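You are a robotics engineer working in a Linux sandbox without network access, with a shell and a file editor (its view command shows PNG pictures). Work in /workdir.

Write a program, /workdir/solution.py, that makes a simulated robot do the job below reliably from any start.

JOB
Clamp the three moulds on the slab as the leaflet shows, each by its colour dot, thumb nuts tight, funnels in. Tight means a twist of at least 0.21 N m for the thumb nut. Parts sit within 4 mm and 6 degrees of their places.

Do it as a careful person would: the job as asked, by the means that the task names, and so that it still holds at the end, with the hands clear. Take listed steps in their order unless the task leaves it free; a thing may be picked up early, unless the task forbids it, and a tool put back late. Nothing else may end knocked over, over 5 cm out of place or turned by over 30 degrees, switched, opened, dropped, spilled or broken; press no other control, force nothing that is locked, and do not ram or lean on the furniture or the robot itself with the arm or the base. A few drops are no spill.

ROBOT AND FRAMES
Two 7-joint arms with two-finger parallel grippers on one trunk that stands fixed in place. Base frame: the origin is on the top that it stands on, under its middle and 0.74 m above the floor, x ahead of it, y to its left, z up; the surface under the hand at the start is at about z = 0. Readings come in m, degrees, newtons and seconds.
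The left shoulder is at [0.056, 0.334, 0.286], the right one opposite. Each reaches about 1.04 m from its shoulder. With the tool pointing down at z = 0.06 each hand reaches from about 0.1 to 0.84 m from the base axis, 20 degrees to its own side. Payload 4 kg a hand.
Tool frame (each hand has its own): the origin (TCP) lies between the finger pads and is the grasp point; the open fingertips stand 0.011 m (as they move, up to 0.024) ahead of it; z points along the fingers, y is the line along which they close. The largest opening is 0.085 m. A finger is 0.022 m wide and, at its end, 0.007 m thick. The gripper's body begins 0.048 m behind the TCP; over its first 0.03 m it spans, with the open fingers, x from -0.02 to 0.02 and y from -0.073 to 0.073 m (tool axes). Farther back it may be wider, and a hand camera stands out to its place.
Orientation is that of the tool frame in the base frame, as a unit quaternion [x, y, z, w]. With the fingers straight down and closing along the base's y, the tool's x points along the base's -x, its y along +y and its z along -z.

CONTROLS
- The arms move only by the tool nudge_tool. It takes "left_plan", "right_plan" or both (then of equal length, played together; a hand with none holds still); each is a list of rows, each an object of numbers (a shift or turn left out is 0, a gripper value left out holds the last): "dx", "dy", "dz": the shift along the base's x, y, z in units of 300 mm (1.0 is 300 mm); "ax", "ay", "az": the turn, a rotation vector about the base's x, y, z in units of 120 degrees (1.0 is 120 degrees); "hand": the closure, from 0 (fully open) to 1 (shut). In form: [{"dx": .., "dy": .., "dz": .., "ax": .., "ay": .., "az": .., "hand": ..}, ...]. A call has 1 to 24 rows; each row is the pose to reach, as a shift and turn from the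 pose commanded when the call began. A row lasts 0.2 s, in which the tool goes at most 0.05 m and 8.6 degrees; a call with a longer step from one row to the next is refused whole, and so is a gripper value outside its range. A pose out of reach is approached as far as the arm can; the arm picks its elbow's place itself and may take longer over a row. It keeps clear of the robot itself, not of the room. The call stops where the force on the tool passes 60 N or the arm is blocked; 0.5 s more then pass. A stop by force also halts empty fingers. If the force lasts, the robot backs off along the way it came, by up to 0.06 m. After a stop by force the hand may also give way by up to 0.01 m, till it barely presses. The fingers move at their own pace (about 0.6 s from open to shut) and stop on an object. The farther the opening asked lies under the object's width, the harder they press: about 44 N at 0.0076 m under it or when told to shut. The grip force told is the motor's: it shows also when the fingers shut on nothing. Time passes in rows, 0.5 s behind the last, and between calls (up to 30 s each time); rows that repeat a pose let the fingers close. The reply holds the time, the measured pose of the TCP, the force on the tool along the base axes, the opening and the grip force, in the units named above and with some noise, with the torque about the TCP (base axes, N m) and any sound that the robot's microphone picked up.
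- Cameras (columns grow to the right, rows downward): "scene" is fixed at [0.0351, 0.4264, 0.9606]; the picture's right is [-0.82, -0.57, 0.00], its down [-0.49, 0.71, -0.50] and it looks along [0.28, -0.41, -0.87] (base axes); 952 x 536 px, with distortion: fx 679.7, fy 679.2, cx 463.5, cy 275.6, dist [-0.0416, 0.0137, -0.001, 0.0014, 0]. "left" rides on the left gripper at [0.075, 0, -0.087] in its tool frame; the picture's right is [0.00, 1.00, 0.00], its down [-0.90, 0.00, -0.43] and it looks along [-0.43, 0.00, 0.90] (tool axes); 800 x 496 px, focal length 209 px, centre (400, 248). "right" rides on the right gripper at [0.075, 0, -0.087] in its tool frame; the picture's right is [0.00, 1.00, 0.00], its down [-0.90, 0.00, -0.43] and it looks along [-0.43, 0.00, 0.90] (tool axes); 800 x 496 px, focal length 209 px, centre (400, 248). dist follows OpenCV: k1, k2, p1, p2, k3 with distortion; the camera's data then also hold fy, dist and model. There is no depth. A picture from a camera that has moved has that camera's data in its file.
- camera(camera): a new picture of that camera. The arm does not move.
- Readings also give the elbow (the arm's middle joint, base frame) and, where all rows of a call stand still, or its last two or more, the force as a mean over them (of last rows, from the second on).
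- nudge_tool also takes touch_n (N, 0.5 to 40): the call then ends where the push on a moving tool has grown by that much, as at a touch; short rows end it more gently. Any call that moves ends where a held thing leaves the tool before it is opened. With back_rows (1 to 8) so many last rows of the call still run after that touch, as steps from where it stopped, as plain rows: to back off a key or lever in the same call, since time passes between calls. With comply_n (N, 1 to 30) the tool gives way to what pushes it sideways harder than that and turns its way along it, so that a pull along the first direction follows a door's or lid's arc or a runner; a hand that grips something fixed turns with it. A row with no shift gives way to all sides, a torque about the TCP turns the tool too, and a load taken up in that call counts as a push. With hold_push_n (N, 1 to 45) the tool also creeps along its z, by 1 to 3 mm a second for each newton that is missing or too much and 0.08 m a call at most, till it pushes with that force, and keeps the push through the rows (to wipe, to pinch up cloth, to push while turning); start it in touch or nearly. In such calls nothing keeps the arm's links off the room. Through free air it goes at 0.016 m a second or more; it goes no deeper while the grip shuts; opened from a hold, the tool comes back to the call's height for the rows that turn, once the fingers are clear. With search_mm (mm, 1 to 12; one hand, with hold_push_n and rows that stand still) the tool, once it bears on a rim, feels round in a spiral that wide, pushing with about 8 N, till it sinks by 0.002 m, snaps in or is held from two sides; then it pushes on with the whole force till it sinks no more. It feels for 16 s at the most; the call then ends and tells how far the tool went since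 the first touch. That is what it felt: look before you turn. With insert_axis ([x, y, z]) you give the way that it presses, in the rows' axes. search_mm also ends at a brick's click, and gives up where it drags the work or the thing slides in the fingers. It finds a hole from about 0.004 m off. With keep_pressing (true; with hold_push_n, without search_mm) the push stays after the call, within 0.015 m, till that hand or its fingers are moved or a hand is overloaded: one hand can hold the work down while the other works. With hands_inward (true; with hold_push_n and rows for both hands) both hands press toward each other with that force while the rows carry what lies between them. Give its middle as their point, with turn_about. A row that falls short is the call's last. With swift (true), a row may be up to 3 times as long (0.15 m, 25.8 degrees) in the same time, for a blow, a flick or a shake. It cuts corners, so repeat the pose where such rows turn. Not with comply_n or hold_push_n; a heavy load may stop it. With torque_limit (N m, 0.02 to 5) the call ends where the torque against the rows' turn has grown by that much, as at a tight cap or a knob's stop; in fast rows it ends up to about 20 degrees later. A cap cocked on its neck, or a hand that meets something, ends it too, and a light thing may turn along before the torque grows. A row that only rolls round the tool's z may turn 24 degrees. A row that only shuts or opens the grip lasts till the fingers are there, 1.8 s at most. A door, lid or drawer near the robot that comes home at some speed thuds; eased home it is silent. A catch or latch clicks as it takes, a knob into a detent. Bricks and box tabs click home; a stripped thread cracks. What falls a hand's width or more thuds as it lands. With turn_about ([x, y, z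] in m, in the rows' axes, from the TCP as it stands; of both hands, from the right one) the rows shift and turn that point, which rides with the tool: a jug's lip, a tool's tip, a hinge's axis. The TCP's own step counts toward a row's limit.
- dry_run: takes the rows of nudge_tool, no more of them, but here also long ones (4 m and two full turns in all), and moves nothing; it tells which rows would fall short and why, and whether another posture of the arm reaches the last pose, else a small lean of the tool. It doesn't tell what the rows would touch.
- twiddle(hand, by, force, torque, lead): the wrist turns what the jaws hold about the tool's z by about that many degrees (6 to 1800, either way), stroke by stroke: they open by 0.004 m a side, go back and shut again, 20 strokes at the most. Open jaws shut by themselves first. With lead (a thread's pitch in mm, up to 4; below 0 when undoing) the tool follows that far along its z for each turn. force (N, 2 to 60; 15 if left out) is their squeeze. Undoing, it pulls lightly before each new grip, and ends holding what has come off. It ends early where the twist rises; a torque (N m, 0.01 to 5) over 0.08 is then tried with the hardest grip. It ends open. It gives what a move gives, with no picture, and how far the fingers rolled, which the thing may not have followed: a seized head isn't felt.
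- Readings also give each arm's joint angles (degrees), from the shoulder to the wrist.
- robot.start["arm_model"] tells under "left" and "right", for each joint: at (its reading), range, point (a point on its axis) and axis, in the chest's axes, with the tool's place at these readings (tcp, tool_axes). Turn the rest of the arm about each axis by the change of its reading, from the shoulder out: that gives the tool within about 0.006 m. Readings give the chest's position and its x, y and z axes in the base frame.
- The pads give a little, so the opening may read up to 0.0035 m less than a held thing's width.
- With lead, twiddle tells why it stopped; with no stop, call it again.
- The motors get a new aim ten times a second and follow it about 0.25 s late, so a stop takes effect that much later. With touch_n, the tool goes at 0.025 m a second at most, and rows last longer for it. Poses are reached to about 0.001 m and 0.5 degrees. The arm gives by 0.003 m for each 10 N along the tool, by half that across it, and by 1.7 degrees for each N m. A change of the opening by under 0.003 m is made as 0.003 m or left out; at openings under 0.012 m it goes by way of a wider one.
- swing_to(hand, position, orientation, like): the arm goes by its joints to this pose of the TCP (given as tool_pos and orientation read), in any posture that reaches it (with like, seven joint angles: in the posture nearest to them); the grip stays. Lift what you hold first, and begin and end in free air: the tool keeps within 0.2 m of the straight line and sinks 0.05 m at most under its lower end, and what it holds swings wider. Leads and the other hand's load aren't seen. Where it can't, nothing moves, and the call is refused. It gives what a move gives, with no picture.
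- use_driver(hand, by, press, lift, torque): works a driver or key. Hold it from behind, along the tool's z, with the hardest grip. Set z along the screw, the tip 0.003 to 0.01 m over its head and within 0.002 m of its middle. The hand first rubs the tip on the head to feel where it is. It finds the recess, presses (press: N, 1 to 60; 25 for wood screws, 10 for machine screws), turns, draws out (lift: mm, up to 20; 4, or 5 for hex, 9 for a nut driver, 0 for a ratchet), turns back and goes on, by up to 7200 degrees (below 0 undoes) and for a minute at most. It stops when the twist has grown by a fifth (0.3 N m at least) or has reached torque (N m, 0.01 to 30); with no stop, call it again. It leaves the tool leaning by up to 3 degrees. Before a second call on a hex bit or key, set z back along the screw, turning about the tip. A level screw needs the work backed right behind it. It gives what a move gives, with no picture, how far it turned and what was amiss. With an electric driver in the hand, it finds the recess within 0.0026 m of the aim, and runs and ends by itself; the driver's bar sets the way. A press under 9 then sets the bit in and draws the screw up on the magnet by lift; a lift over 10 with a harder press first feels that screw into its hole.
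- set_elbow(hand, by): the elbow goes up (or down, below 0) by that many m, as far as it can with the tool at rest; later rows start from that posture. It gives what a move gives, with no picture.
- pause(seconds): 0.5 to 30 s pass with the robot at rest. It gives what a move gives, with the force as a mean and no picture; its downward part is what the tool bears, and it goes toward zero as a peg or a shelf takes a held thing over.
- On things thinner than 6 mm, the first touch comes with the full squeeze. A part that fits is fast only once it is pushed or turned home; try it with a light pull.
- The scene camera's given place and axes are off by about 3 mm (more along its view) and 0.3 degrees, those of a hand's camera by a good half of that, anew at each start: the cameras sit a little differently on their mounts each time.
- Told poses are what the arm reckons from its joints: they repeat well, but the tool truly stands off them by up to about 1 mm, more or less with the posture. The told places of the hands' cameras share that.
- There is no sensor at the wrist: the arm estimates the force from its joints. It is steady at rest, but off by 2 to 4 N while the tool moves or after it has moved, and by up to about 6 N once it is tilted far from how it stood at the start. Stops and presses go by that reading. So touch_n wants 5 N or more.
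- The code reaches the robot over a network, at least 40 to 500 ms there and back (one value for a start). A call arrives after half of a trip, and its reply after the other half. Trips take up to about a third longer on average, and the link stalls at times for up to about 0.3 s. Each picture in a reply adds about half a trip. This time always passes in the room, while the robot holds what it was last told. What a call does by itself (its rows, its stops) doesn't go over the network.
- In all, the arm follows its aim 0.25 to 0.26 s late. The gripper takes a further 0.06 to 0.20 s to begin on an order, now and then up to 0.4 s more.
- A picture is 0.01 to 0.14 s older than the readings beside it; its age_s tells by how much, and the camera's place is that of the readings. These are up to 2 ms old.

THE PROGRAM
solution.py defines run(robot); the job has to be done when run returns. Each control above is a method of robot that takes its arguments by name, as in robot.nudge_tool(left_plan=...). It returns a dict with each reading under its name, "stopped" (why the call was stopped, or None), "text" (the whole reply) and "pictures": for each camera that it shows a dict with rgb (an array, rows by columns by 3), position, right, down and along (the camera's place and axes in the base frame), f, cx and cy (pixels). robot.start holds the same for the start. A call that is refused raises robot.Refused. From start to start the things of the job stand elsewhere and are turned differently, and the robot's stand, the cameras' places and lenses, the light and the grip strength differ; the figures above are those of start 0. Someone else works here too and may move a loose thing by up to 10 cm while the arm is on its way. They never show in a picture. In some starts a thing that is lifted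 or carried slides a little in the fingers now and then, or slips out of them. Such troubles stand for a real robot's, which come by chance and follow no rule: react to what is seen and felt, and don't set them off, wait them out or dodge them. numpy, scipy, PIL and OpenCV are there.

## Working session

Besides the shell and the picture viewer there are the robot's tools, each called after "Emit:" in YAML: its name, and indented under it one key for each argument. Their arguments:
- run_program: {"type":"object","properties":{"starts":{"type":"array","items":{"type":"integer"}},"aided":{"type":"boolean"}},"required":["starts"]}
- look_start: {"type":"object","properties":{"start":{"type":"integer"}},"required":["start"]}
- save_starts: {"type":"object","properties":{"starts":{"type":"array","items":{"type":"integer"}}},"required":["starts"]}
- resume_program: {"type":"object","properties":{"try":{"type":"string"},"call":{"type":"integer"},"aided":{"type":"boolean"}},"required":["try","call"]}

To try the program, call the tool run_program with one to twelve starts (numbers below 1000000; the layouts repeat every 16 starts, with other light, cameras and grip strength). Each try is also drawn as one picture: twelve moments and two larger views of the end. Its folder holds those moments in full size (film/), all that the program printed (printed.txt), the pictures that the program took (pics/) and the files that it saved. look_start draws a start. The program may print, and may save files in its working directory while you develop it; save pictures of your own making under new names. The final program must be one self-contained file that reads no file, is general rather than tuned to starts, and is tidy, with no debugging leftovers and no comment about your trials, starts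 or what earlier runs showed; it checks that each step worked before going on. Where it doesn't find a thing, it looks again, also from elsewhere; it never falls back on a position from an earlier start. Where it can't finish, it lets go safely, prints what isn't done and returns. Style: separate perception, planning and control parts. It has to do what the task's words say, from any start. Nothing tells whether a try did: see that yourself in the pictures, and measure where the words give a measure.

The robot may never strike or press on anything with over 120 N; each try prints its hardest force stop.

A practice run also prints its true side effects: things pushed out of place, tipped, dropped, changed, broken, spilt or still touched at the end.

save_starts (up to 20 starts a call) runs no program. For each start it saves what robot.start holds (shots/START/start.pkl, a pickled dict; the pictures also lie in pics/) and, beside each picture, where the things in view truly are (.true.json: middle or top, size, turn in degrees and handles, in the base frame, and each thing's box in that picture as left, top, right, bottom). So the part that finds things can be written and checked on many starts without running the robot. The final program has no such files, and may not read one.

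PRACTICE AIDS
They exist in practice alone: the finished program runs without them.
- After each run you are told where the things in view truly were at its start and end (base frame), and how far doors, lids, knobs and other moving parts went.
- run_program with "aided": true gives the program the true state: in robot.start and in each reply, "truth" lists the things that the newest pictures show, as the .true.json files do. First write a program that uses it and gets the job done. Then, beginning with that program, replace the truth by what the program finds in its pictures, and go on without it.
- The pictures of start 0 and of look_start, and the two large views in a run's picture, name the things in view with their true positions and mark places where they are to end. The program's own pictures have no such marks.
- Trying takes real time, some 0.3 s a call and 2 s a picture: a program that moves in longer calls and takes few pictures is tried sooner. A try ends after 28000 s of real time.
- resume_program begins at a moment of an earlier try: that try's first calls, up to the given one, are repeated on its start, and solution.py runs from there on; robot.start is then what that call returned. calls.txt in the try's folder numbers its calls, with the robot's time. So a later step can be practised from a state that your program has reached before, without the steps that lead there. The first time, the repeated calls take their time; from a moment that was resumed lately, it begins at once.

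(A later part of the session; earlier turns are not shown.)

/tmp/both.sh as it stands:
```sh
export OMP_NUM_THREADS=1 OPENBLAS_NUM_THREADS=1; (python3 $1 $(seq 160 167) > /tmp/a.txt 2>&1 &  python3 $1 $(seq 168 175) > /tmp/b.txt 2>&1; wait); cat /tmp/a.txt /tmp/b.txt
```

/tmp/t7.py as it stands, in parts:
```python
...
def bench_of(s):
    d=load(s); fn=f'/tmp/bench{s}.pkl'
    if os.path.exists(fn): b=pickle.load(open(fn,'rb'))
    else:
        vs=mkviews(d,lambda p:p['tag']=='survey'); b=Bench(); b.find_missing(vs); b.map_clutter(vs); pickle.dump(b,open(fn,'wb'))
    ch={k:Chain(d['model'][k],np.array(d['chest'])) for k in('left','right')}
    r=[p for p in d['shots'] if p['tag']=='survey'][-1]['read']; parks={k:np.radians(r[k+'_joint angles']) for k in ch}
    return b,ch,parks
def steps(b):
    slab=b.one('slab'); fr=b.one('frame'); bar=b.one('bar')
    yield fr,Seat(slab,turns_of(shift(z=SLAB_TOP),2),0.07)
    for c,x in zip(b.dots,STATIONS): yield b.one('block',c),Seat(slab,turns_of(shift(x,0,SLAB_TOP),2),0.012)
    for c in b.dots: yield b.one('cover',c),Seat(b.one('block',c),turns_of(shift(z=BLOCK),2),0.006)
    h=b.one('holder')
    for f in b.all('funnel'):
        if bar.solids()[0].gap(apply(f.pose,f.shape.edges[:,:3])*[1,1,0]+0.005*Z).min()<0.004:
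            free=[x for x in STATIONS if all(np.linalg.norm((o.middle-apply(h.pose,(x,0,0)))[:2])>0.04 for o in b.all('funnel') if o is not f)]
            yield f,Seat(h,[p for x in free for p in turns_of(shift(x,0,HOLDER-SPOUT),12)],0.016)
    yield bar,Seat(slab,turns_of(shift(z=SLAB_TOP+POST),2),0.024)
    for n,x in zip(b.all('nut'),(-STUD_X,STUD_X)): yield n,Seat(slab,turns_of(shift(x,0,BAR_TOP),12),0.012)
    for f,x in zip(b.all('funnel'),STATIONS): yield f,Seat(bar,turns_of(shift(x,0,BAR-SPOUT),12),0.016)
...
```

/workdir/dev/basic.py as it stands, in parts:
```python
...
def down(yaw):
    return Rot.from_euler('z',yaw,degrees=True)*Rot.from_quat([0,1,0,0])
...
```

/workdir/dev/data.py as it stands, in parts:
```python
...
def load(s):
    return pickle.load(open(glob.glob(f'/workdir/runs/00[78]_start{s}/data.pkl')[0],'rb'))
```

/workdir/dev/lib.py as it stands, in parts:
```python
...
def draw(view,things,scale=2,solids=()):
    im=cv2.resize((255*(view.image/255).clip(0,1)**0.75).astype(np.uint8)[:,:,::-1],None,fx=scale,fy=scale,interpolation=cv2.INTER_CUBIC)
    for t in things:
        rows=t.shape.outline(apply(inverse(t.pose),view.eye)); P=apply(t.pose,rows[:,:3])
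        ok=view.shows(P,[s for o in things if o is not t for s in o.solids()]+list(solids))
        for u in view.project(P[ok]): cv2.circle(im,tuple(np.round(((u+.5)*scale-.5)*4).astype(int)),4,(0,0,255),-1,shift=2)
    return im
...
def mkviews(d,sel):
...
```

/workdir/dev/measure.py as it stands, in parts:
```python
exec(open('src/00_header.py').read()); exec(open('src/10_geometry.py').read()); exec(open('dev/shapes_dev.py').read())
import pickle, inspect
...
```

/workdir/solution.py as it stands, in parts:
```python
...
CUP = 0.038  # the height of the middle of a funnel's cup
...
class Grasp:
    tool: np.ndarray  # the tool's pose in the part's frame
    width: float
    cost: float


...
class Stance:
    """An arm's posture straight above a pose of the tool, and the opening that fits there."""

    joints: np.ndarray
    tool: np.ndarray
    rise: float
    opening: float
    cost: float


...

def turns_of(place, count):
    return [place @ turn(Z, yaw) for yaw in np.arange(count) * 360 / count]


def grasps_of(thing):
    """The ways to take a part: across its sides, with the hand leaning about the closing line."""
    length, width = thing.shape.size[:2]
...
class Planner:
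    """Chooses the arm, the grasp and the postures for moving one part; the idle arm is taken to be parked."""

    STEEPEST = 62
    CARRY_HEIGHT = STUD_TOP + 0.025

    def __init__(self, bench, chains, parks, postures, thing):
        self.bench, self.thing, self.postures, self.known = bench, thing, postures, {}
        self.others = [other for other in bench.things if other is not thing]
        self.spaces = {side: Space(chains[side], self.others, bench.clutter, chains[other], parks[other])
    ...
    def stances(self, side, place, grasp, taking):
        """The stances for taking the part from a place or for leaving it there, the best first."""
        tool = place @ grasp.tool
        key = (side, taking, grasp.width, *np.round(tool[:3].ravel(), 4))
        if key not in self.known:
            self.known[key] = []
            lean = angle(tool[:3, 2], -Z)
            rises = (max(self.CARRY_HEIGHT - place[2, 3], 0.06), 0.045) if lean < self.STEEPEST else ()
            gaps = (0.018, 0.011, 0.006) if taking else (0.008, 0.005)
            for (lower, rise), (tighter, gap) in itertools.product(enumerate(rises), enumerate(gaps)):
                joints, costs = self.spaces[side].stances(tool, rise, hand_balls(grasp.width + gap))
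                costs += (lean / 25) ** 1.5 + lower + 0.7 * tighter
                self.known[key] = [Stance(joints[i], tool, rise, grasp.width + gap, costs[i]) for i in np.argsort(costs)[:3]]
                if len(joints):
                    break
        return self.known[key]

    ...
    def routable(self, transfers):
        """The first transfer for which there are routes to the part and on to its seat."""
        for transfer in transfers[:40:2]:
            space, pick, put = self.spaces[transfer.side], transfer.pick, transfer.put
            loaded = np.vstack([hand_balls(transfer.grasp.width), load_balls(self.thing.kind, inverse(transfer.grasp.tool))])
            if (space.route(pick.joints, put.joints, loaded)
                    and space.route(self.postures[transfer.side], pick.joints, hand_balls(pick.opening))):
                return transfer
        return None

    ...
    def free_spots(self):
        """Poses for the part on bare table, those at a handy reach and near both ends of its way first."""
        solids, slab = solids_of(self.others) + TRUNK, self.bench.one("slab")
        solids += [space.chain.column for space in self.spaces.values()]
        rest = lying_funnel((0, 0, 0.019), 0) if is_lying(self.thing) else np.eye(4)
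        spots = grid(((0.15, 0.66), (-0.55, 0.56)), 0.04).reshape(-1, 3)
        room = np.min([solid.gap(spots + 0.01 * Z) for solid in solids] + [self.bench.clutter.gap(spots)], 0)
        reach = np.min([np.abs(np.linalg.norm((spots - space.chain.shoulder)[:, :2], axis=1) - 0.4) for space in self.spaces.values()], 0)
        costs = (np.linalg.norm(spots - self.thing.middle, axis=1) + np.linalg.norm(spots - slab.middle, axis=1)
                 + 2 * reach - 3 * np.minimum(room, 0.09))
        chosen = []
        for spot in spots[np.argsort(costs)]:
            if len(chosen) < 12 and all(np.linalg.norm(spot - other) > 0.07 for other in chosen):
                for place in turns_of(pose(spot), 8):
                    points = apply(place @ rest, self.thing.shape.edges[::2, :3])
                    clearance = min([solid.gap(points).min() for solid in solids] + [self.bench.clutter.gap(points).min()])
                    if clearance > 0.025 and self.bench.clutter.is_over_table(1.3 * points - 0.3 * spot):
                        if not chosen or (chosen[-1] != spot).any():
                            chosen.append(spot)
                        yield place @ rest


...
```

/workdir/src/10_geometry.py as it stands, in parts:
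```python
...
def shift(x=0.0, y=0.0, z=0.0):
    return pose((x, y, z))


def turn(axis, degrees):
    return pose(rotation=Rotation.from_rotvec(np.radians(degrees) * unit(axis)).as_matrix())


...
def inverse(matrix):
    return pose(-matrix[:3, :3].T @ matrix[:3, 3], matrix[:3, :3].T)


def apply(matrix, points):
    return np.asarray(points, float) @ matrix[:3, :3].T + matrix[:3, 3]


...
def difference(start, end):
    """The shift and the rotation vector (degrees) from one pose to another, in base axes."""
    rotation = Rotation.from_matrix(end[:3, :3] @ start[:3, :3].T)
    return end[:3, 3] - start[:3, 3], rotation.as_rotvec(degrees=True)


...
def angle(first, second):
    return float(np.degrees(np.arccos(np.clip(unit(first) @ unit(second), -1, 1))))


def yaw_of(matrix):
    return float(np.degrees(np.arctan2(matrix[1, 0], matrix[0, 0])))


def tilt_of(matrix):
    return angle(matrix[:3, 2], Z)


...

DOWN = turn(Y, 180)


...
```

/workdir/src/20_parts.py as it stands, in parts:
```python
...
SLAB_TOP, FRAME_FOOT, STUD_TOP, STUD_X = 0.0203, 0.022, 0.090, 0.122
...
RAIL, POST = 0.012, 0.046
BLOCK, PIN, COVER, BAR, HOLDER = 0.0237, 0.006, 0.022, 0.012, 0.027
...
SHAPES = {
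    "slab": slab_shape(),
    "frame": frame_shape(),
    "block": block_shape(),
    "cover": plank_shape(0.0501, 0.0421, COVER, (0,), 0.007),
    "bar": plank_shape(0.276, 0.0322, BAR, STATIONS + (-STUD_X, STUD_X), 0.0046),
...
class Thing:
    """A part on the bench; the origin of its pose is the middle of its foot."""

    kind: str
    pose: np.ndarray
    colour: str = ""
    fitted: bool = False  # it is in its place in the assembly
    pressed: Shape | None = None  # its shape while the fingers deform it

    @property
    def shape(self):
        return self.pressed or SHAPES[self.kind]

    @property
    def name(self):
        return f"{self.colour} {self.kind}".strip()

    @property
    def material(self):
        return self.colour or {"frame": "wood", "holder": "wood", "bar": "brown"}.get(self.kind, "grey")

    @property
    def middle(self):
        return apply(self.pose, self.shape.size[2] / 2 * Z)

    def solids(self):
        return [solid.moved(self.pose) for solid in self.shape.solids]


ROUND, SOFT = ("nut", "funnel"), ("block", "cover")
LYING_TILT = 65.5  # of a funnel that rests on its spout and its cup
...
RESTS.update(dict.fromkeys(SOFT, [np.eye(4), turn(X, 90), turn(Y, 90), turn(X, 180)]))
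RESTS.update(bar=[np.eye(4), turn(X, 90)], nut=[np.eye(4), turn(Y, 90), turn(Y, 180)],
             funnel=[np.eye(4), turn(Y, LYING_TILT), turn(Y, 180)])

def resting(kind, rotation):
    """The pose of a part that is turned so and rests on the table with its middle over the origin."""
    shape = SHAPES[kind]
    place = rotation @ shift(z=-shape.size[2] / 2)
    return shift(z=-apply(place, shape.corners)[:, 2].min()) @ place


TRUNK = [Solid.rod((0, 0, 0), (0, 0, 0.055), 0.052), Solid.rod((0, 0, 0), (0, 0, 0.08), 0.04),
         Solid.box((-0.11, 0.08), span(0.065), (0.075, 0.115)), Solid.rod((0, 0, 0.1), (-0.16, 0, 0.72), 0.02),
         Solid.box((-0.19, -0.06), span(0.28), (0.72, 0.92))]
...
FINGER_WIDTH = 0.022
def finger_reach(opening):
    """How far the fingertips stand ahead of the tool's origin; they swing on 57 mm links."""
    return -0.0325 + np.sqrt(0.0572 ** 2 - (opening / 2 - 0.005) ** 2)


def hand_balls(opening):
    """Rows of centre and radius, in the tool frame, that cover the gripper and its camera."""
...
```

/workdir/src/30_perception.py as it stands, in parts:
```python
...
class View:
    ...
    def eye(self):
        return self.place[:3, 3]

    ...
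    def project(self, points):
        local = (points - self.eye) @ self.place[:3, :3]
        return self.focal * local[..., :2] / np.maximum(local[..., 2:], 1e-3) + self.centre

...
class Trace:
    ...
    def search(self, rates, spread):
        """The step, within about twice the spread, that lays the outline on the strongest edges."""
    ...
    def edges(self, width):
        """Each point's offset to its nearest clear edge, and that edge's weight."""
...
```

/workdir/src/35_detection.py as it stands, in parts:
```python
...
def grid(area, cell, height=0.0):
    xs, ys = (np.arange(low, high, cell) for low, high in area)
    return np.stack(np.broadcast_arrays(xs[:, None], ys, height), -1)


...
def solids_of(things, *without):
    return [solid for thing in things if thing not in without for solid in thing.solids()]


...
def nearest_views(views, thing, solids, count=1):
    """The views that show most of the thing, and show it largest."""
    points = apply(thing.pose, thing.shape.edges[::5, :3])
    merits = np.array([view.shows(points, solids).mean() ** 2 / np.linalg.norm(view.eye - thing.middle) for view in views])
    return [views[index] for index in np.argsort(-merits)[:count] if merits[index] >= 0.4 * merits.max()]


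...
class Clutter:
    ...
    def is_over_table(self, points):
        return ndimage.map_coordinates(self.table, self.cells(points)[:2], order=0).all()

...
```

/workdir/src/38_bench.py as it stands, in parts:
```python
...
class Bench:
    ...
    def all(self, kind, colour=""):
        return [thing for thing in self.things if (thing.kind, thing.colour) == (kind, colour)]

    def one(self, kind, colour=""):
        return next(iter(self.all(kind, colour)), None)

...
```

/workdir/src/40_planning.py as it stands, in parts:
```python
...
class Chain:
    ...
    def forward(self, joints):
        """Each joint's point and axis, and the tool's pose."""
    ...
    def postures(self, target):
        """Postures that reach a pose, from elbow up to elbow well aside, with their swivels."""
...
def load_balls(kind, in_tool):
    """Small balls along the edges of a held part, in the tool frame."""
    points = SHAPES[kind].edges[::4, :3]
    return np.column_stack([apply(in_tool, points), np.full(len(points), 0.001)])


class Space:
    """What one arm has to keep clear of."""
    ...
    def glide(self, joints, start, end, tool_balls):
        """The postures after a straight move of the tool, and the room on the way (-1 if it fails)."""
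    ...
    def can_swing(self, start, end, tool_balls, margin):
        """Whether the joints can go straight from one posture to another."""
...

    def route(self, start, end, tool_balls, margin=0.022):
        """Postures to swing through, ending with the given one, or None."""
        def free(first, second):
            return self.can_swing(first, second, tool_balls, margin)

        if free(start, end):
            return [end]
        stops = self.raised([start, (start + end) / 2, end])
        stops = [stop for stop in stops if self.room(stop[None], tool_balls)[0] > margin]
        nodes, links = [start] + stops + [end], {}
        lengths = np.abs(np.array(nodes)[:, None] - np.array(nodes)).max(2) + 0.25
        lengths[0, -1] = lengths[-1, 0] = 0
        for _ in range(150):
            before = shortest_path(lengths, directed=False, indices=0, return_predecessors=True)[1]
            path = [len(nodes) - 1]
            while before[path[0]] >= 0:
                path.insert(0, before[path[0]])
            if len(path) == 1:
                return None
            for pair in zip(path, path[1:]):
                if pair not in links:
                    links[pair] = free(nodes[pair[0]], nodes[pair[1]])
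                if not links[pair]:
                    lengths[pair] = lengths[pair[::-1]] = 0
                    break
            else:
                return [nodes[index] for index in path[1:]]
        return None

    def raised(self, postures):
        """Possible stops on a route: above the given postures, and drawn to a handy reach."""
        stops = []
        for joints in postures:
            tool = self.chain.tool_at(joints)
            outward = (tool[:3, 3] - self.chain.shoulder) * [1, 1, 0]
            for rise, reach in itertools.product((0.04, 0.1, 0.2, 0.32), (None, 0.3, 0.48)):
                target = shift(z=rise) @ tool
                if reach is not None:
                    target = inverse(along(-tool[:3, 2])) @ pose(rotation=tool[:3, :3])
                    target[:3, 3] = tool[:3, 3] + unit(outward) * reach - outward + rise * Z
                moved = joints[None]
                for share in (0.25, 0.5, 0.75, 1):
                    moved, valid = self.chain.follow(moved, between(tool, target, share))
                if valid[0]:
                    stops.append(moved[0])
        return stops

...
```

```bash
cd /workdir && cp -r src /tmp/src_ctx3 && python3 - <<'E'
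import re
p='src/20_parts.py'; s=open(p).read()
a=s.index('ROUND, SOFT ='); b=s.index('def resting')
s=s[:a]+'''LONG, SOFT, ROUND = ("frame", "bar"), ("block", "cover"), ("nut", "funnel")
LYING_TILT = 65.5  # of a funnel that rests on its spout and its cup
# The turns that give each part's ways to lie: upright, on a side, upside down.
RESTS = {kind: [np.eye(4)] for kind in SHAPES}
RESTS.update(dict.fromkeys(SOFT, [np.eye(4), turn(X, 90), turn(Y, 90), turn(X, 180)]))
RESTS.update(bar=[np.eye(4), turn(X, 90)], nut=[np.eye(4), turn(Y, 90) @ turn(Z, 30), turn(Y, 180)],
             funnel=[np.eye(4), turn(Y, LYING_TILT), turn(Y, 90), turn(Y, 180)])
SYMMETRY = {"nut": 6, "funnel": 24}  # turns about its axis that leave a part as it is; two for the others


def quarter_turns(place):
    """0 for a part that is about upright, 1 for one on its side and 2 for one that is upside down."""
    return round(tilt_of(place) / 90)


'''+s[b:]
open(p,'w').write(s)
p='src/10_geometry.py'; s=open(p).read()
s=s.replace('''DOWN = turn(Y, 180)
''','''def turns_of(place, count):
    return [place @ turn(Z, yaw) for yaw in np.arange(count) * 360 / count]


DOWN = turn(Y, 180)
''')
open(p,'w').write(s)
E
cat > src/45_transfers.py <<'E'
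@dataclass(eq=False)
class Grasp:
    tool: np.ndarray  # the tool's pose in the part's frame
    width: float
    cost: float


@dataclass
class Seat:
    """Where a part goes: poses on an anchor (or on the table), how deep it slides in and how high a rim surrounds it."""

    anchor: Thing | None
    places: list
    depth: float = 0.0
    rim: float = 0.0

    def pose(self, place):
        return self.anchor.pose @ place if self.anchor else place


@dataclass(eq=False)
class Stance:
    """An arm's posture straight above a pose of the tool, and the opening that fits there."""

    joints: np.ndarray
    tool: np.ndarray
    rise: float
    opening: float
    cost: float


@dataclass
class Transfer:
    side: str
    grasp: Grasp
    pick: Stance
    put: Stance
    seat: Seat
    place: np.ndarray
    cost: float


STEEPEST_HAND, STEEPEST_CLOSING = 65, 35
# For each kind: the height of the middle of what is gripped, and how far the fingertips stay above its foot.
GRIPS = {"frame": (RAIL / 2, 0.0025), "bar": (BAR / 2, 0.0025), "block": (BLOCK / 2, 0.0045),
         "cover": (COVER / 2, 0.0045), "nut": (0.011, 0.004), "funnel": (CUP, 0.003)}


def closings_of(kind):
    """The lines along which the fingers can close on a part: a turn whose y is that line, the width and a cost."""
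    length, width, height = SHAPES[kind].size
    if kind in ROUND:
        return [(place, 0.030 if kind == "nut" else width, 0) for place in turns_of(np.eye(4), SYMMETRY[kind])]
    lines = [(np.eye(4), width, 0)] + [(turn(Z, 90), length, 1), (turn(X, 90), height, 2)] * (kind in SOFT)
    return [(place, across, cost) for line, across, cost in lines for place in turns_of(line, 2)]


def grasps_of(kind, start, end, rim=0.0):
    """The grasps that reach a part from above, with the fingertips over its foot, in both of two poses."""
    (height, floor), ups = GRIPS[kind], np.array([start[2, :3], end[2, :3]])
    feet = (SHAPES[kind].corners @ ups.T).min(0) + [floor, max(floor, rim + 0.0025)]
    aside = {"funnel": [(-0.006 * Z, 1.5)]}.get(kind, [(0.009 * ups[0], 2)] if kind in SOFT else [])
    aside += [(x * X, abs(x) / 0.03) for x in (-0.06, -0.03, 0.03, 0.06) if kind in LONG]
    grasps = []
    for (line, width, cost), pitch in itertools.product(closings_of(kind), range(0, 360, 15)):
        tool = line @ DOWN @ turn(Y, pitch)
        across, slopes, sinking = np.abs(ups @ tool[:3, 0]), np.abs(ups @ tool[:3, 1]), -ups @ tool[:3, 2]
        leans = np.degrees(np.arccos(sinking.clip(-1, 1)))
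        if leans.max() > STEEPEST_HAND or slopes.max() > np.sin(np.radians(STEEPEST_CLOSING)):
            continue
        tip, corners = height * Z + 0.009 * tool[:3, 2], across * FINGER_WIDTH / 2 + slopes * (width / 2 + 0.008)
        for up, level in zip(ups, feet + corners):
            tip = tip + max(level - tip @ up, 0) * up
        for offset, extra in [(0 * Z, 0)] + aside:
            if (tip + offset - height * Z) @ tool[:3, 2] > -0.006 and ((tip + offset) @ ups.T > feet + corners - 0.001).all():
                place = pose(tip + offset) @ tool @ shift(z=-finger_reach(width))
                grasps.append(Grasp(place, width, cost + extra + 4 * slopes.sum() + ((leans / 25) ** 1.5).sum()))
    return sorted(grasps, key=lambda grasp: grasp.cost)


def rests_of(kind, turns):
    """A part's poses on the table with so many quarter turns from upright, one for each side that can be up."""
    rests = [rest for rest in RESTS[kind][kind == "funnel":] if quarter_turns(rest) == turns]
    return [resting(kind, spun) for rest in rests for spun in turns_of(rest, SYMMETRY.get(kind, 2) if turns == 1 else 1)]


class Planner:
    """Chooses the arm, the grasp and the postures for moving one part; the idle arm is taken to be parked."""

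    CARRY_HEIGHT = STUD_TOP + 0.025

    def __init__(self, bench, chains, parks, postures, thing):
        self.bench, self.thing, self.postures, self.known = bench, thing, postures, {}
        self.others = [other for other in bench.things if other is not thing]
        self.spaces = {side: Space(chains[side], self.others, bench.clutter, chains[other], parks[other])
                       for side, other in itertools.permutations(chains)}

    def stances(self, side, place, grasp, taking):
        """The stances for taking the part from a place or for leaving it there, the best first."""
        tool = place @ grasp.tool
        key = (side, taking, grasp.width, *np.round(tool[:3].ravel(), 4))
        if key not in self.known:
            foot = apply(place, self.thing.shape.corners)[:, 2].min()
            rises, gaps = (max(self.CARRY_HEIGHT - foot, 0.06), 0.045), (0.018, 0.011, 0.006) if taking else (0.008, 0.005)
            for (lower, rise), (tighter, gap) in itertools.product(enumerate(rises), enumerate(gaps)):
                joints, costs = self.spaces[side].stances(tool, rise, hand_balls(grasp.width + gap))
                costs += lower + 0.7 * tighter
                self.known[key] = [Stance(joints[i], tool, rise, grasp.width + gap, costs[i]) for i in np.argsort(costs)[:3]]
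                if len(joints):
                    break
        return self.known[key]

    def holds(self, start, seat):
        """Pairs of side and grasp for going from a pose to a seat; a nut is put on its stud with the hand square to it."""
        grasps = grasps_of(self.thing.kind, start, seat.pose(seat.places[0]), seat.rim)
        if self.thing.kind == "nut" and seat.anchor:
            grasps = [grasp for grasp in grasps if angle(grasp.tool[:3, 2], -Z) < 1]
        return [(side, grasp) for grasp in grasps for side in self.spaces]

    def transfers(self, start, seat, holds, slack=0.0):
        """Transfers from a pose to a seat with some of these holds, the cheapest first."""
        found = []
        for side, grasp in holds:
            if grasp.cost + 0.5 > min([transfer.cost for transfer in found], default=np.inf) + slack:
                continue
            for pick, place in itertools.product(self.stances(side, start, grasp, True), seat.places):
                for put in self.stances(side, seat.pose(place), grasp, False):
                    travel = np.abs(pick.joints - self.postures[side]).max() / 5 + np.abs(put.joints - pick.joints).max() / 3
                    found.append(Transfer(side, grasp, pick, put, seat, place, grasp.cost + pick.cost + put.cost + travel))
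        return sorted(found, key=lambda transfer: transfer.cost)

    def routable(self, transfers):
        """The first transfer for which there are routes to the part and on to its seat."""
        for transfer in transfers[:20]:
            space, pick, put = self.spaces[transfer.side], transfer.pick, transfer.put
            loaded = np.vstack([hand_balls(transfer.grasp.width), load_balls(self.thing.kind, inverse(transfer.grasp.tool))])
            if (space.route(pick.joints, put.joints, loaded)
                    and space.route(self.postures[transfer.side], pick.joints, hand_balls(pick.opening))):
                return transfer
        return None

    def direct(self, seat):
        holds = self.holds(self.thing.pose, seat)
        return (self.routable(self.transfers(self.thing.pose, seat, holds)[::2])
                or self.routable(self.transfers(self.thing.pose, seat, holds, 4)[::7]))

    def relay(self, seat):
        """A transfer to a free spot on the table, turning the part towards upright if it can, from where it can go on."""
        start, turns = self.thing.pose, quarter_turns(self.thing.pose)
        for rests in (rests_of(self.thing.kind, count) for count in (turns - 1, turns, turns + (self.thing.kind == "funnel"))):
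            options = [(takes, rest) for rest in rests if (takes := self.takes(Seat(None, [rest])))]
            for takes, rest in sorted(options, key=lambda option: option[0][0][1].cost)[:2]:
                found = []
                for spot in self.free_spots(rest):
                    first = self.transfers(start, Seat(None, [spot]), takes)
                    second = first and self.onward(spot, seat)
                    found += [replace(first[0], cost=first[0].cost + second[0].cost)] if second else []
                    if len(found) == 8:
                        break
                if transfer := self.routable(sorted(found, key=lambda transfer: transfer.cost)):
                    return transfer
        return None

    def takes(self, seat):
        """The best few holds with which the part can be taken where it lies."""
        start = self.thing.pose
        return list(itertools.islice((hold for hold in self.holds(start, seat) if self.stances(hold[0], start, hold[1], True)), 6))

    def onward(self, spot, seat):
        """The next transfers from a spot on the table: to the seat, or else a quarter turn nearer to upright."""
        middle = pose(apply(spot, self.thing.shape.size[2] / 2 * Z) * [1, 1, 0])
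        seats = [seat] + [Seat(None, [place @ rest for place in turns_of(middle, 8)])
                          for rest in rests_of(self.thing.kind, quarter_turns(spot) - 1)]
        return next(filter(None, (self.transfers(spot, option, self.holds(spot, option)[:16]) for option in seats)), [])

    def free_spots(self, rest):
        """Poses for the part on bare table, those at a handy reach and near both ends of its way first."""
        solids, slab = solids_of(self.others) + TRUNK, self.bench.one("slab")
        solids += [space.chain.column for space in self.spaces.values()]
        spots = grid(((0.15, 0.66), (-0.55, 0.56)), 0.04).reshape(-1, 3)
        room = np.min([solid.gap(spots + 0.01 * Z) for solid in solids] + [self.bench.clutter.gap(spots)], 0)
        reach = np.min([np.abs(np.linalg.norm((spots - space.chain.shoulder)[:, :2], axis=1) - 0.4) for space in self.spaces.values()], 0)
        costs = (np.linalg.norm(spots - self.thing.middle, axis=1) + np.linalg.norm(spots - slab.middle, axis=1)
                 + 2 * reach - 5 * np.minimum(room, 0.1))
        chosen = []
        for spot in spots[np.argsort(costs)]:
            if len(chosen) < 12 and all(np.linalg.norm(spot - other) > 0.07 for other in chosen):
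                for place in turns_of(pose(spot), 8):
                    points = apply(place @ rest, self.thing.shape.edges[::2, :3])
                    clearance = min([solid.gap(points).min() for solid in solids] + [self.bench.clutter.gap(points).min()])
                    if clearance > 0.025 and self.bench.clutter.is_over_table(1.3 * points - 0.3 * spot):
                        if not chosen or (chosen[-1] != spot).any():
                            chosen.append(spot)
                        yield place @ rest


E
sed -i 's/shift(z=SLAB_TOP),2),0.07/shift(z=FRAME_FOOT),2),0.07/; s/shift(x,0,SLAB_TOP),2),0.012)/shift(x,0,FRAME_FOOT),2),0.012,0.012)/; s/SLAB_TOP+POST/FRAME_FOOT+POST/' /tmp/t7.py; time bash /tmp/both.sh /tmp/t7.py | python3 -c "
import sys,re
for l in sys.stdin:
    s,_,r=l.partition(' '); print(s,'; '.join(x for x in r.strip().split('; ') if not re.search(r' l0/0 [0-4]s',x) or 'RELAY' in x))"
```

```text
160 bcov r c1.9 l15/15 1s; ffun l c3.5 l33/30 4s; ffun l c1.3 l15/15 7s; ffun r c1.5 l15/15 8s
161 ffra l c1.7 l15/15 1s; pblo l c4.1 l15/15 1s; bblo l c1.5 l15/15 1s; pcov l c2.0 l15/15 1s; ffun l c6.8 l23/45 11s
162 pcov r c3.1 l15/15 2s; ffun r c0.5 l0/0 6s; ffun l c1.5 l15/15 13s; ffun r c3.8 l35/30 2s; ffun r c1.4 l15/15 3s
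163 RELAY bblo r c3.9 l15/15 9s; yblo r c4.1 l15/15 2s; pcov l c2.0 l15/15 1s; bcov l c6.3 l15/15 21s; bbar r c3.9 l30/30 0s; RELAY nnut l c2.2 l15/15 7s; RELAY nnut l c3.5 l15/15 5s; ffun l c3.6 l19/45 2s; ffun l c1.7 l15/15 12s
164 ffra l c3.4 l15/15 1s; yblo r c4.3 l15/15 3s
165 pcov l c3.7 l30/30 1s; RELAY nnut l c3.9 l15/15 5s; ffun l c1.4 l15/15 7s
166 ffra l c1.7 l15/15 1s; bblo l c1.7 l15/15 1s; yblo r c2.3 l15/15 2s; ycov l c1.9 l15/15 0s; ffun r c0.6 l0/0 9s
167 pcov l c3.0 l15/15 1s; nnut l c3.5 l0/0 10s; ffun l c10.6 l28/60 23s
168 pblo r c3.1 l15/15 1s; ycov l c4.7 l30/30 1s
169 bcov l c1.6 l15/15 2s; bbar r c1.5 l15/15 1s; RELAY nnut r c2.8 l15/15 5s; ffun l c6.8 l40/30 6s; ffun l c1.6 l15/15 6s; ffun r c0.5 l0/0 7s
170 pblo l c1.8 l15/15 0s; pcov l c1.7 l15/15 1s; bcov l c3.9 l30/30 1s; ycov l c4.1 l30/30 1s
171 pblo r c1.5 l15/15 1s; yblo r c4.1 l30/30 1s; **yellow cover FAIL [ 0.69 -0.24]**; RELAY nnut r c1.1 l0/0 4s; ffun r c4.4 l22/45 3s; **funnel FAIL [ 0.09 -0.02]**
172 bcov r c3.0 l15/15 1s; ycov r c1.5 l15/15 1s; ffun l c1.8 l15/15 5s
173 yblo l c3.7 l30/30 10s; pcov l c6.2 l45/45 7s; bcov l c3.9 l30/30 9s; ycov l c2.0 l15/15 0s; **nut FAIL [0.12 0.11]**; ffun l c2.0 l15/15 8s; ffun l c7.0 l15/60 3s
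174 pblo l c2.6 l15/15 1s; bblo l c1.5 l15/15 1s; pcov l c1.9 l15/15 0s; bcov l c1.5 l15/15 0s; ffun r c0.4 l0/0 5s; ffun r c0.6 l0/0 9s
175 pblo l c1.6 l15/15 1s; bcov r c4.1 l15/15 2s; ffun r c2.2 l15/15 13s; ffun r c0.5 l0/0 8s; RELAY nnut l c5.9 l30/30 7s; ffun r c1.3 l15/15 3s
real	4m34.793s
user	8m41.409s
sys	0m1.417s
```

```bash
cd /workdir && ls runs/00[78]_start171 runs/00[78]_start173 | head -30; cat > /tmp/t8.py <<'E'
exec(open('/tmp/t7.py').read().split('for s in map')[0])
tiles=[]
for s,kind,col,xy in ((171,'cover','yellow',(0.69,-0.24)),(171,'funnel','',(0.09,-0.02)),(173,'nut','',(0.12,0.11))):
    b,ch,parks=bench_of(s); t=min(b.all(kind,col),key=lambda t:np.linalg.norm(t.middle[:2]-xy))
    print(s,t.name,t.middle.round(3),'axis',t.pose[:3,2].round(2),'yaw',yaw_of(t.pose))
    for o in b.things:
        g=min(x.gap(apply(t.pose,t.shape.corners)).min() for x in o.solids())
        if o is not t and g<0.08: print('   near',o.name,round(g,3),o.middle.round(3),round(yaw_of(o.pose)))
    print('   clutter',b.clutter.gap(t.middle[None]), 'heights',b.clutter.heights[np.linalg.norm(b.clutter.ground-t.middle,axis=2)<0.15].max())
    vs=mkviews(load(s),lambda p:p['tag']=='survey')
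    for v in nearest_views(vs,t,solids_of(b.things,t),2):
        im=draw(v,b.things); u=(v.project(t.middle)*2).astype(int); im=cv2.copyMakeBorder(im,200,200,200,200,0); tiles.append(im[u[1]:u[1]+400,u[0]:u[0]+400])
    while len(tiles)%2: tiles.append(tiles[0]*0)
cv2.imwrite('/tmp/v.png',np.vstack([np.hstack(tiles[0::2]),np.hstack(tiles[1::2])]))
E
python3 /tmp/t8.py
```

```text
runs/007_start171:
calls.txt
data.pkl
film
film.png
pics
printed.txt
solution.py

runs/008_start173:
calls.txt
data.pkl
film
film.png
pics
printed.txt
solution.py
171 yellow cover [ 0.693 -0.239  0.011] axis [0. 0. 1.] yaw 88.47210424604197
   near leaflet 0.028 [ 0.434 -0.261  0.132] 179
   clutter [0.20107454] heights -1.0
171 funnel [ 0.086 -0.023  0.014] axis [-0.9  -0.25  0.36] yaw -164.6355328961515
   near holder 0.019 [0.148 0.06  0.014] 90
   near nut 0.079 [ 0.088 -0.138  0.008] -2
   clutter [0.26972666] heights -1.0
173 nut [0.123 0.113 0.008] axis [0. 0. 1.] yaw 26.709032537983713
   near holder 0.076 [ 0.186 -0.053  0.014] 93
   near funnel 0.051 [0.103 0.035 0.022] 0
   clutter [0.43053893] heights -1.0
```

View /tmp/v.png

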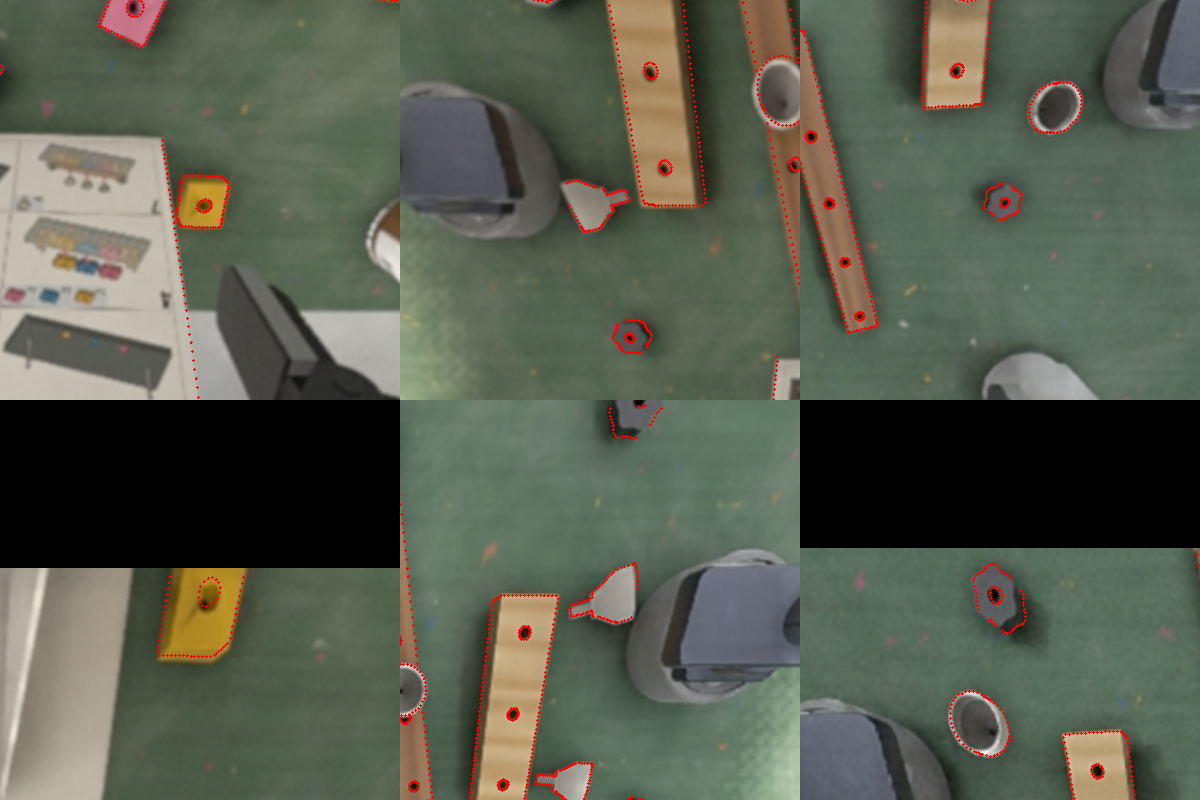

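```bash
cd /workdir && cat > /tmp/t9.py <<'E'
exec(open('/tmp/t7.py').read().split('for s in map')[0])
for s,kind,col,xy in ((171,'cover','yellow',(0.69,-0.24)),(173,'nut','',(0.12,0.11))):
    b,ch,parks=bench_of(s); T=min(b.all(kind,col),key=lambda t:np.linalg.norm(t.middle[:2]-xy))
    print('slab',b.one('slab').middle.round(2),yaw_of(b.one('slab').pose),'leaflet',b.one('leaflet').middle.round(2),yaw_of(b.one('leaflet').pose))
    for t,seat in steps(b):
        if t is T: break
        t.pose=seat.pose(seat.places[0])
    P=Planner(b,ch,parks,dict(parks),t)
    tk=P.takes(Seat(None,[np.eye(4)])); print('takes',[(sd,round(g.cost,1)) for sd,g in tk])
    print('puts',[(sd,round(g.cost,1)) for sd,g in P.holds(np.eye(4),seat)[:40] if any(P.stances(sd,seat.pose(p),g,False) for p in seat.places)])
    trs=P.transfers(t.pose,seat,P.holds(t.pose,seat)); print(len(trs))
    for sd,g in tk[:3]:
        st=P.stances(sd,t.pose,g,True)[0]; sp=P.spaces[sd]
        print(sd,st.rise,np.degrees(st.joints).round(),sp.room(st.joints[None],hand_balls(st.opening)),'route',sp.route(parks[sd],st.joints,hand_balls(st.opening)) is not None)
E
python3 /tmp/t9.py
```

```text
slab [0.37 0.2  0.01] -88.63447651002768 leaflet [ 0.43 -0.26  0.13] 178.57999246598288
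takes [('right', np.float64(2.6)), ('right', np.float64(4.6)), ('right', np.float64(4.8)), ('right', np.float64(6.8)), ('right', np.float64(7.4)), ('right', np.float64(9.4))]
puts [('left', np.float64(0.0)), ('right', np.float64(0.0)), ('left', np.float64(0.0)), ('right', np.float64(0.0)), ('left', np.float64(0.9)), ('right', np.float64(0.9)), ('left', np.float64(0.9)), ('right', np.float64(0.9)), ('left', np.float64(0.9)), ('right', np.float64(0.9)), ('left', np.float64(0.9)), ('right', np.float64(0.9)), ('left', np.float64(2.0)), ('right', np.float64(2.0)), ('left', np.float64(2.0)), ('right', np.float64(2.0)), ('left', np.float64(2.6)), ('right', np.float64(2.6)), ('left', np.float64(2.6)), ('right', np.float64(2.6)), ('left', np.float64(2.6)), ('right', np.float64(2.6)), ('left', np.float64(2.6)), ('right', np.float64(2.6)), ('left', np.float64(2.9)), ('right', np.float64(2.9)), ('left', np.float64(2.9)), ('right', np.float64(2.9))]
45
right 0.045 [ -6.  59.   1.  61. -33.  67. -69.] [0.00203182] route False
right 0.045 [ -6.  59.   1.  61. -33.  67. -70.] [0.00144622] route False
right 0.045 [-12.  65.   0.  59. -47.  74. -58.] [0.00359642] route True
slab [0.45 0.12 0.01] -91.00408426809479 leaflet [ 0.53 -0.31  0.13] -178.85455179897423
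takes [('right', np.float64(0.0)), ('right', np.float64(0.0)), ('right', np.float64(0.0)), ('right', np.float64(0.0)), ('right', np.float64(0.0)), ('right', np.float64(0.0))]
puts [('left', np.float64(0.0)), ('right', np.float64(0.0)), ('left', np.float64(0.0)), ('right', np.float64(0.0)), ('left', np.float64(0.0)), ('right', np.float64(0.0)), ('left', np.float64(0.0)), ('right', np.float64(0.0)), ('left', np.float64(0.0)), ('right', np.float64(0.0)), ('left', np.float64(0.0)), ('right', np.float64(0.0))]
648
right 0.11499999999999999 [ 42.  51. -71.  99.  52.  70.  79.] [0.01119867] route False
right 0.11499999999999999 [ 42.  51. -71.  99.  52.  70. 139.] [0.01119906] route False
right 0.11499999999999999 [  50.   40.  -51.   99.   35.   59. -147.] [0.00933309] route False
```

```bash
cd /workdir && python3 - <<'E'
p='src/40_planning.py'; s=open(p).read()
a=s.index('    def route(self'); b=s.index('    def raised(self')
s=s[:a]+'''    def route(self, start, end, tool_balls):
        """Postures to swing through, ending with the given one, or None; a roomy route is tried first."""
        if self.can_swing(start, end, tool_balls, 0.022):
            return [end]
        stops = self.raised([start, (start + end) / 2, end])
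        if route := self.connect(start, end, stops, tool_balls, 0.022):
            return route
        scatter = np.random.default_rng(0).normal(0, 0.12, (60, 7)) * np.linspace(0.5, 3, 60)[:, None]
        extra = np.vstack([start + scatter[::2], end + scatter[1::2]])
        extra = extra[(self.chain.leeway(extra) > 5) & (self.chain.forward(extra)[2][:, 2, 2] < -0.5)]
        return self.connect(start, end, stops + list(extra), tool_balls, 0.007)

    def connect(self, start, end, stops, tool_balls, margin):
        """The shortest chain of free swings by way of some stops."""
        nodes = [start] + [stop for stop in stops if self.room(stop[None], tool_balls)[0] > margin] + [end]
        lengths, links = np.abs(np.array(nodes)[:, None] - np.array(nodes)).max(2) + 0.25, {}
        for _ in range(200):
            before = shortest_path(lengths, directed=False, indices=0, return_predecessors=True)[1]
            path = [len(nodes) - 1]
            while before[path[0]] >= 0:
                path.insert(0, before[path[0]])
            if len(path) == 1:
                return None
            for pair in zip(path, path[1:]):
                if pair not in links:
                    links[pair] = self.can_swing(nodes[pair[0]], nodes[pair[1]], tool_balls, margin)
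                if not links[pair]:
                    lengths[pair] = lengths[pair[::-1]] = 0
                    break
            else:
                return [nodes[index] for index in path[1:]]
        return None

'''+s[b:]
a=s.index('    def stances(self')
s=s[:a]+'''    def stances(self, target, tool_balls, way=np.zeros(3), load=None):
        """The postures, a way back from a pose, from which the tool can go straight to it, with their costs."""
        joints, swivels = self.chain.postures(target)
        if len(joints):
            valid = self.room(joints, tool_balls) > 0
            joints, swivels = joints[valid], swivels[valid]
        if not len(joints):
            return joints, np.zeros(0)
        back, room = self.glide(joints, target, pose(way) @ target, tool_balls)
        for share in () if load is None else (0.5, 0.75, 1):
            room = np.minimum(room, self.room(joints + share * (back - joints), load))
        spare = np.minimum(self.room(joints + 0.25 * (back - joints), tool_balls), self.room(back, tool_balls))
        leeway = np.minimum(self.chain.leeway(joints), self.chain.leeway(back))
        costs = np.abs(swivels) / 60 + np.maximum(0, 15 - leeway) / 6 + np.maximum(0, 0.012 - spare) / 0.006
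        return back[room > 0], costs[room > 0]


'''
open(p,'w').write(s)

p='src/20_parts.py'; s=open(p).read()
s=s.replace('''nut=[np.eye(4), turn(Y, 90) @ turn(Z, 30), turn(Y, 180)]''','''nut=[np.eye(4), turn(Y, 90), turn(Y, 180)]''')
s=s.replace('''SYMMETRY = {"nut": 6, "funnel": 24}  # turns about its axis that leave a part as it is; two for the others
''','')
s=s.replace('''    pressed: Shape | None = None  # its shape while the fingers deform it
''','''    pressed: Shape | None = None  # its shape while the fingers deform it
    shunned: tuple = ()  # the holds on it that have led to trouble
''')
s=s.replace('''    def solids(self):
        return [solid.moved''','''    @property
    def corners(self):
        return apply(self.pose, self.shape.corners)

    def solids(self):
        return [solid.moved''')
open(p,'w').write(s)

p='src/45_transfers.py'; s=open(p).read()
s=s.replace('''    """An arm's posture straight above a pose of the tool, and the opening that fits there."""

    joints: np.ndarray
    tool: np.ndarray
    rise: float
''','''    """An arm's posture a straight way back from a pose of the tool, and the opening that fits there."""

    joints: np.ndarray
    tool: np.ndarray
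    way: np.ndarray
''')
s=s.replace('''def closings_of(kind):''','''def spin_of(kind, place):
    """The turn about its own axis that gives a round part a level y."""
    return turn(Z, yaw_of(place.T) if kind not in ROUND else np.degrees(np.arctan2(place[2, 1], place[2, 0])))


def closings_of(kind, start):''').replace('''    return turn(Z, yaw_of(place.T) if kind not in ROUND else np.degrees(np.arctan2(place[2, 1], place[2, 0])))''','''    return turn(Z, np.degrees(np.arctan2(place[2, 1], place[2, 0])) * (kind in ROUND and tilt_of(place) > 1))''')
s=s.replace('''for place in turns_of(np.eye(4), SYMMETRY[kind])]''','''for place in turns_of(spin_of(kind, start), 12)]''')
s=s.replace('''    lines = [(np.eye(4), width, 0)] + [(turn(Z, 90), length, 1), (turn(X, 90), height, 2)] * (kind in SOFT)
''','''    lines = [(np.eye(4), width, 0), (turn(X, 90), height, 2)] + [(turn(Z, 90), length, 1)] * (kind in SOFT)
''')
s=s.replace('closings_of(kind), range','closings_of(kind, start), range')
a=s.index('def rests_of'); b=s.index('class Planner')
s=s[:a]+'''def rests_of(kind, start, turns):
    """The poses, so many quarter turns from upright, in which a part can be left on the table."""
    rests = [rest for rest in RESTS[kind][kind == "funnel":] if quarter_turns(rest) == turns]
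    if kind == "bar" and quarter_turns(start) == 1:
        rests = [turn(X, side * TIPPING_TILT) @ turn(X, flip) for side in (-1, 1) for flip in (0, 180)]
    elif turns == 1:
        rests = [spun for rest in rests for spun in turns_of(rest @ spin_of(kind, start).T, 12 if kind in ROUND else 2)]
    return [resting(kind, rest) for rest in rests]


'''+s[b:]
s=s.replace('''STEEPEST_HAND, STEEPEST_CLOSING = 65, 35
''','''STEEPEST_HAND, STEEPEST_CLOSING = 65, 35
TIPPING_TILT = 58  # from which a bar that is set on its long edge falls flat
''')
a=s.index('    def stances(self'); b=s.index('    def transfers(self')
s=s[:a]+'''    def ways(self, place, tool, taking):
        """The ways back from a grasp: straight up, less far up, and along the hand if the part lies free."""
        foot = apply(place, self.thing.shape.corners)[:, 2].min()
        upward, backward = [max(self.CARRY_HEIGHT - foot, 0.06) * Z, 0.045 * Z], [-0.08 * tool[:3, 2]]
        if not taking or (foot > 0.005 and tilt_of(place) < 10):
            return upward
        return backward + upward if abs(tool[2, 1]) > 0.15 else upward + backward

    def stances(self, side, place, grasp, taking):
        """The stances for taking the part from a place or for leaving it there, the best first."""
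        tool = place @ grasp.tool
        key = (side, taking, grasp.width, *np.round(tool[:3].ravel(), 4))
        if key not in self.known:
            self.known[key], space = [], self.spaces[side]
            load = load_balls(self.thing.kind, inverse(grasp.tool)) if taking else None
            for tighter, gap in enumerate((0.018, 0.011, 0.006) if taking else (0.008, 0.005)):
                balls = hand_balls(grasp.width + gap)
                for rank, way in enumerate(self.ways(place, tool, taking) if len(space.stances(tool, balls)[0]) else ()):
                    joints, costs = space.stances(tool, balls, way, load)
                    self.known[key] += [Stance(joints[i], tool, way, grasp.width + gap, costs[i] + rank + 0.7 * tighter)
                                        for i in np.argsort(costs)[:3]]
                    if len(joints):
                        break
                if self.known[key]:
                    break
        return self.known[key]

    def holds(self, start, seat):
        """Pairs of side and grasp for going from a pose to a seat; a nut is put on its stud with the hand square to it."""
        grasps = grasps_of(self.thing.kind, start, seat.pose(seat.places[0]), seat.rim)
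        if self.thing.kind == "nut" and seat.anchor:
            grasps = [grasp for grasp in grasps if angle(grasp.tool[:3, 2], -Z) < 1]
        holds = [(side, replace(grasp, cost=grasp.cost + 3 * self.troubles(side, grasp))) for grasp in grasps for side in self.spaces]
        return sorted(holds, key=lambda hold: hold[1].cost)

    def troubles(self, side, grasp):
        """How often a hold like this one has gone wrong."""
        return sum(side == other and np.linalg.norm(difference(grasp.tool, tool)[1]) < 35 for other, tool in self.thing.shunned)

'''+s[b:]
s=s.replace('''        start, turns = self.thing.pose, quarter_turns(self.thing.pose)
        for rests in (rests_of(self.thing.kind, count) for count in (turns - 1, turns, turns + (self.thing.kind == "funnel"))):
            options = [(takes, rest) for rest in rests if (takes := self.takes(Seat(None, [rest])))]
''','''        kind, start, turns = self.thing.kind, self.thing.pose, quarter_turns(self.thing.pose)
        for count in (turns - 1, max(turns, kind == "funnel")):
            options = [(takes, rest) for rest in rests_of(kind, start, count) if (takes := self.takes(Seat(None, [rest])))]
''')
s=s.replace('''second = first and self.onward(spot, seat)''','''second = first and (first if kind == "bar" and turns else self.onward(spot, seat))''')
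s=s.replace('''rests_of(self.thing.kind, quarter_turns(spot) - 1)]''','''rests_of(self.thing.kind, spot, quarter_turns(spot) - 1)]''')
open(p,'w').write(s)
E
cat > /tmp/f7.py <<'E'
import sys,re
for l in sys.stdin:
    s,_,r=l.partition(' '); print(s,'; '.join(x for x in r.strip().split('; ') if not re.search(r' c[0-3]\.\d l(0/0|15/15) \ds',x) or 'RELAY' in x))
E
time bash /tmp/both.sh /tmp/t7.py | python3 /tmp/f7.py
```

```text
160 ffun l c3.5 l33/30 6s
161 pblo l c4.1 l15/15 1s; ffun l c6.8 l23/45 11s
162 ffun r c3.8 l35/30 3s
163 RELAY bblo r c3.9 l15/15 18s; bbar r c3.9 l30/30 1s; RELAY nnut l c2.7 l15/15 9s; RELAY nnut l c3.4 l15/15 8s; ffun l c3.6 l34/30 3s
164 yblo r c4.3 l15/15 3s
165 pcov l c3.7 l30/30 1s; RELAY nnut l c3.4 l15/15 7s
166 
167 ffun l c10.7 l28/60 1s
168 ycov l c4.7 l30/30 1s
169 RELAY nnut r c2.8 l15/15 7s; ffun l c6.1 l52/15 5s
170 bcov l c3.9 l30/30 1s; ycov l c4.1 l30/30 1s
171 yblo r c4.1 l30/30 1s; ycov r c6.0 l30/30 4s; RELAY nnut r c1.3 l0/0 7s; ffun r c4.4 l22/45 5s; **funnel FAIL [ 0.09 -0.02]**
172 
173 pcov r c3.9 l30/30 2s; ffun l c7.1 l33/45 3s
174 
175 bcov r c4.1 l15/15 2s; RELAY nnut l c5.2 l30/30 9s
real	3m41.268s
user	7m16.156s
sys	0m1.204s
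```

```bash
cd /workdir && cat > /tmp/t9.py <<'E'
exec(open('/tmp/t7.py').read().split('for s in map')[0])
b,ch,parks=bench_of(171); T=min(b.all('funnel'),key=lambda t:np.linalg.norm(t.middle[:2]-(0.09,-0.02)))
for t,seat in steps(b):
    if t is T: break
    t.pose=seat.pose(seat.places[0])
print(apply(t.pose,CUP*Z).round(3),t.pose[:3,3].round(3),tilt_of(t.pose),'gap to trunk',min(s.gap(t.corners).min() for s in TRUNK))
P=Planner(b,ch,parks,dict(parks),t); h=b.one('holder')
for g in grasps_of('funnel',t.pose,t.pose):
    tool=t.pose@g.tool; B=hand_balls(g.width+0.006); W=apply(tool,B[:,:3])
    gt=[round(1e3*(s.gap(W)-B[:,3]).min()) for s in TRUNK[:4]]; gh=round(1e3*(h.solids()[0].gap(W)-B[:,3]).min()); gz=round(1e3*(W[:,2]-B[:,3]).min())
    if min(gt)>-3 and gh>-3 and gz>-3: print(round(g.cost,1),(-tool[:3,2]).round(2),'cam',tool[:3,0].round(1),gt,gh,gz,[(len(ch[sd].postures(tool)[0]),len(P.spaces[sd].stances(tool,B)[0]),len(P.stances(sd,t.pose,g,True))) for sd in ch])
E
python3 /tmp/t9.py; python3 - <<'E'
import cv2,glob
f=sorted(glob.glob('/workdir/runs/007_start171/film/*'))
print(f[:3])
E
```

```text
[ 0.071 -0.027  0.019] [ 0.105 -0.018  0.006] 68.73964606820961 gap to trunk 0.00835312338085599
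3.5 [0.57 0.16 0.81] cam [-0.8 -0.2  0.6] [-1, 11, 0, 48] 24 7 [(6, 0, 0), (7, 0, 0)]
3.5 [0.57 0.16 0.81] cam [ 0.8  0.2 -0.6] [-1, 11, 0, 66] 23 7 [(9, 0, 0), (9, 0, 0)]
5.0 [0.57 0.16 0.81] cam [-0.8 -0.2  0.6] [5, 17, 6, 52] 19 5 [(6, 0, 0), (7, 0, 0)]
5.0 [0.57 0.16 0.81] cam [ 0.8  0.2 -0.6] [5, 17, 6, 71] 19 5 [(9, 0, 0), (9, 0, 0)]
5.9 [0.75 0.21 0.63] cam [-0.6 -0.2  0.8] [0, 12, 14, 76] 9 6 [(6, 0, 0), (7, 0, 0)]
5.9 [0.75 0.21 0.63] cam [ 0.6  0.2 -0.8] [0, 12, 14, 76] 11 6 [(8, 0, 0), (8, 0, 0)]
7.4 [0.75 0.21 0.63] cam [-0.6 -0.2  0.8] [5, 17, 18, 81] 10 4 [(6, 0, 0), (7, 0, 0)]
7.4 [0.75 0.21 0.63] cam [ 0.6  0.2 -0.8] [5, 17, 18, 82] 10 4 [(8, 0, 0), (8, 0, 0)]
8.8 [ 0.65 -0.32  0.69] cam [ 0.8  0.3 -0.6] [5, 17, -2, 67] 27 4 [(8, 0, 0), (9, 0, 0)]
8.8 [ 0.65 -0.32  0.69] cam [-0.8 -0.3  0.6] [5, 17, -2, 67] 34 4 [(8, 0, 0), (9, 0, 0)]
10.9 [ 0.83 -0.22  0.52] cam [ 0.6  0.4 -0.7] [5, 17, 8, 70] 16 4 [(8, 0, 0), (8, 0, 0)]
10.9 [ 0.83 -0.22  0.52] cam [-0.6 -0.4  0.7] [5, 17, 8, 70] 13 4 [(8, 0, 0), (7, 0, 0)]
['/workdir/runs/007_start171/film/00_0s.png', '/workdir/runs/007_start171/film/01_14s.png', '/workdir/runs/007_start171/film/02_24s.png']
```

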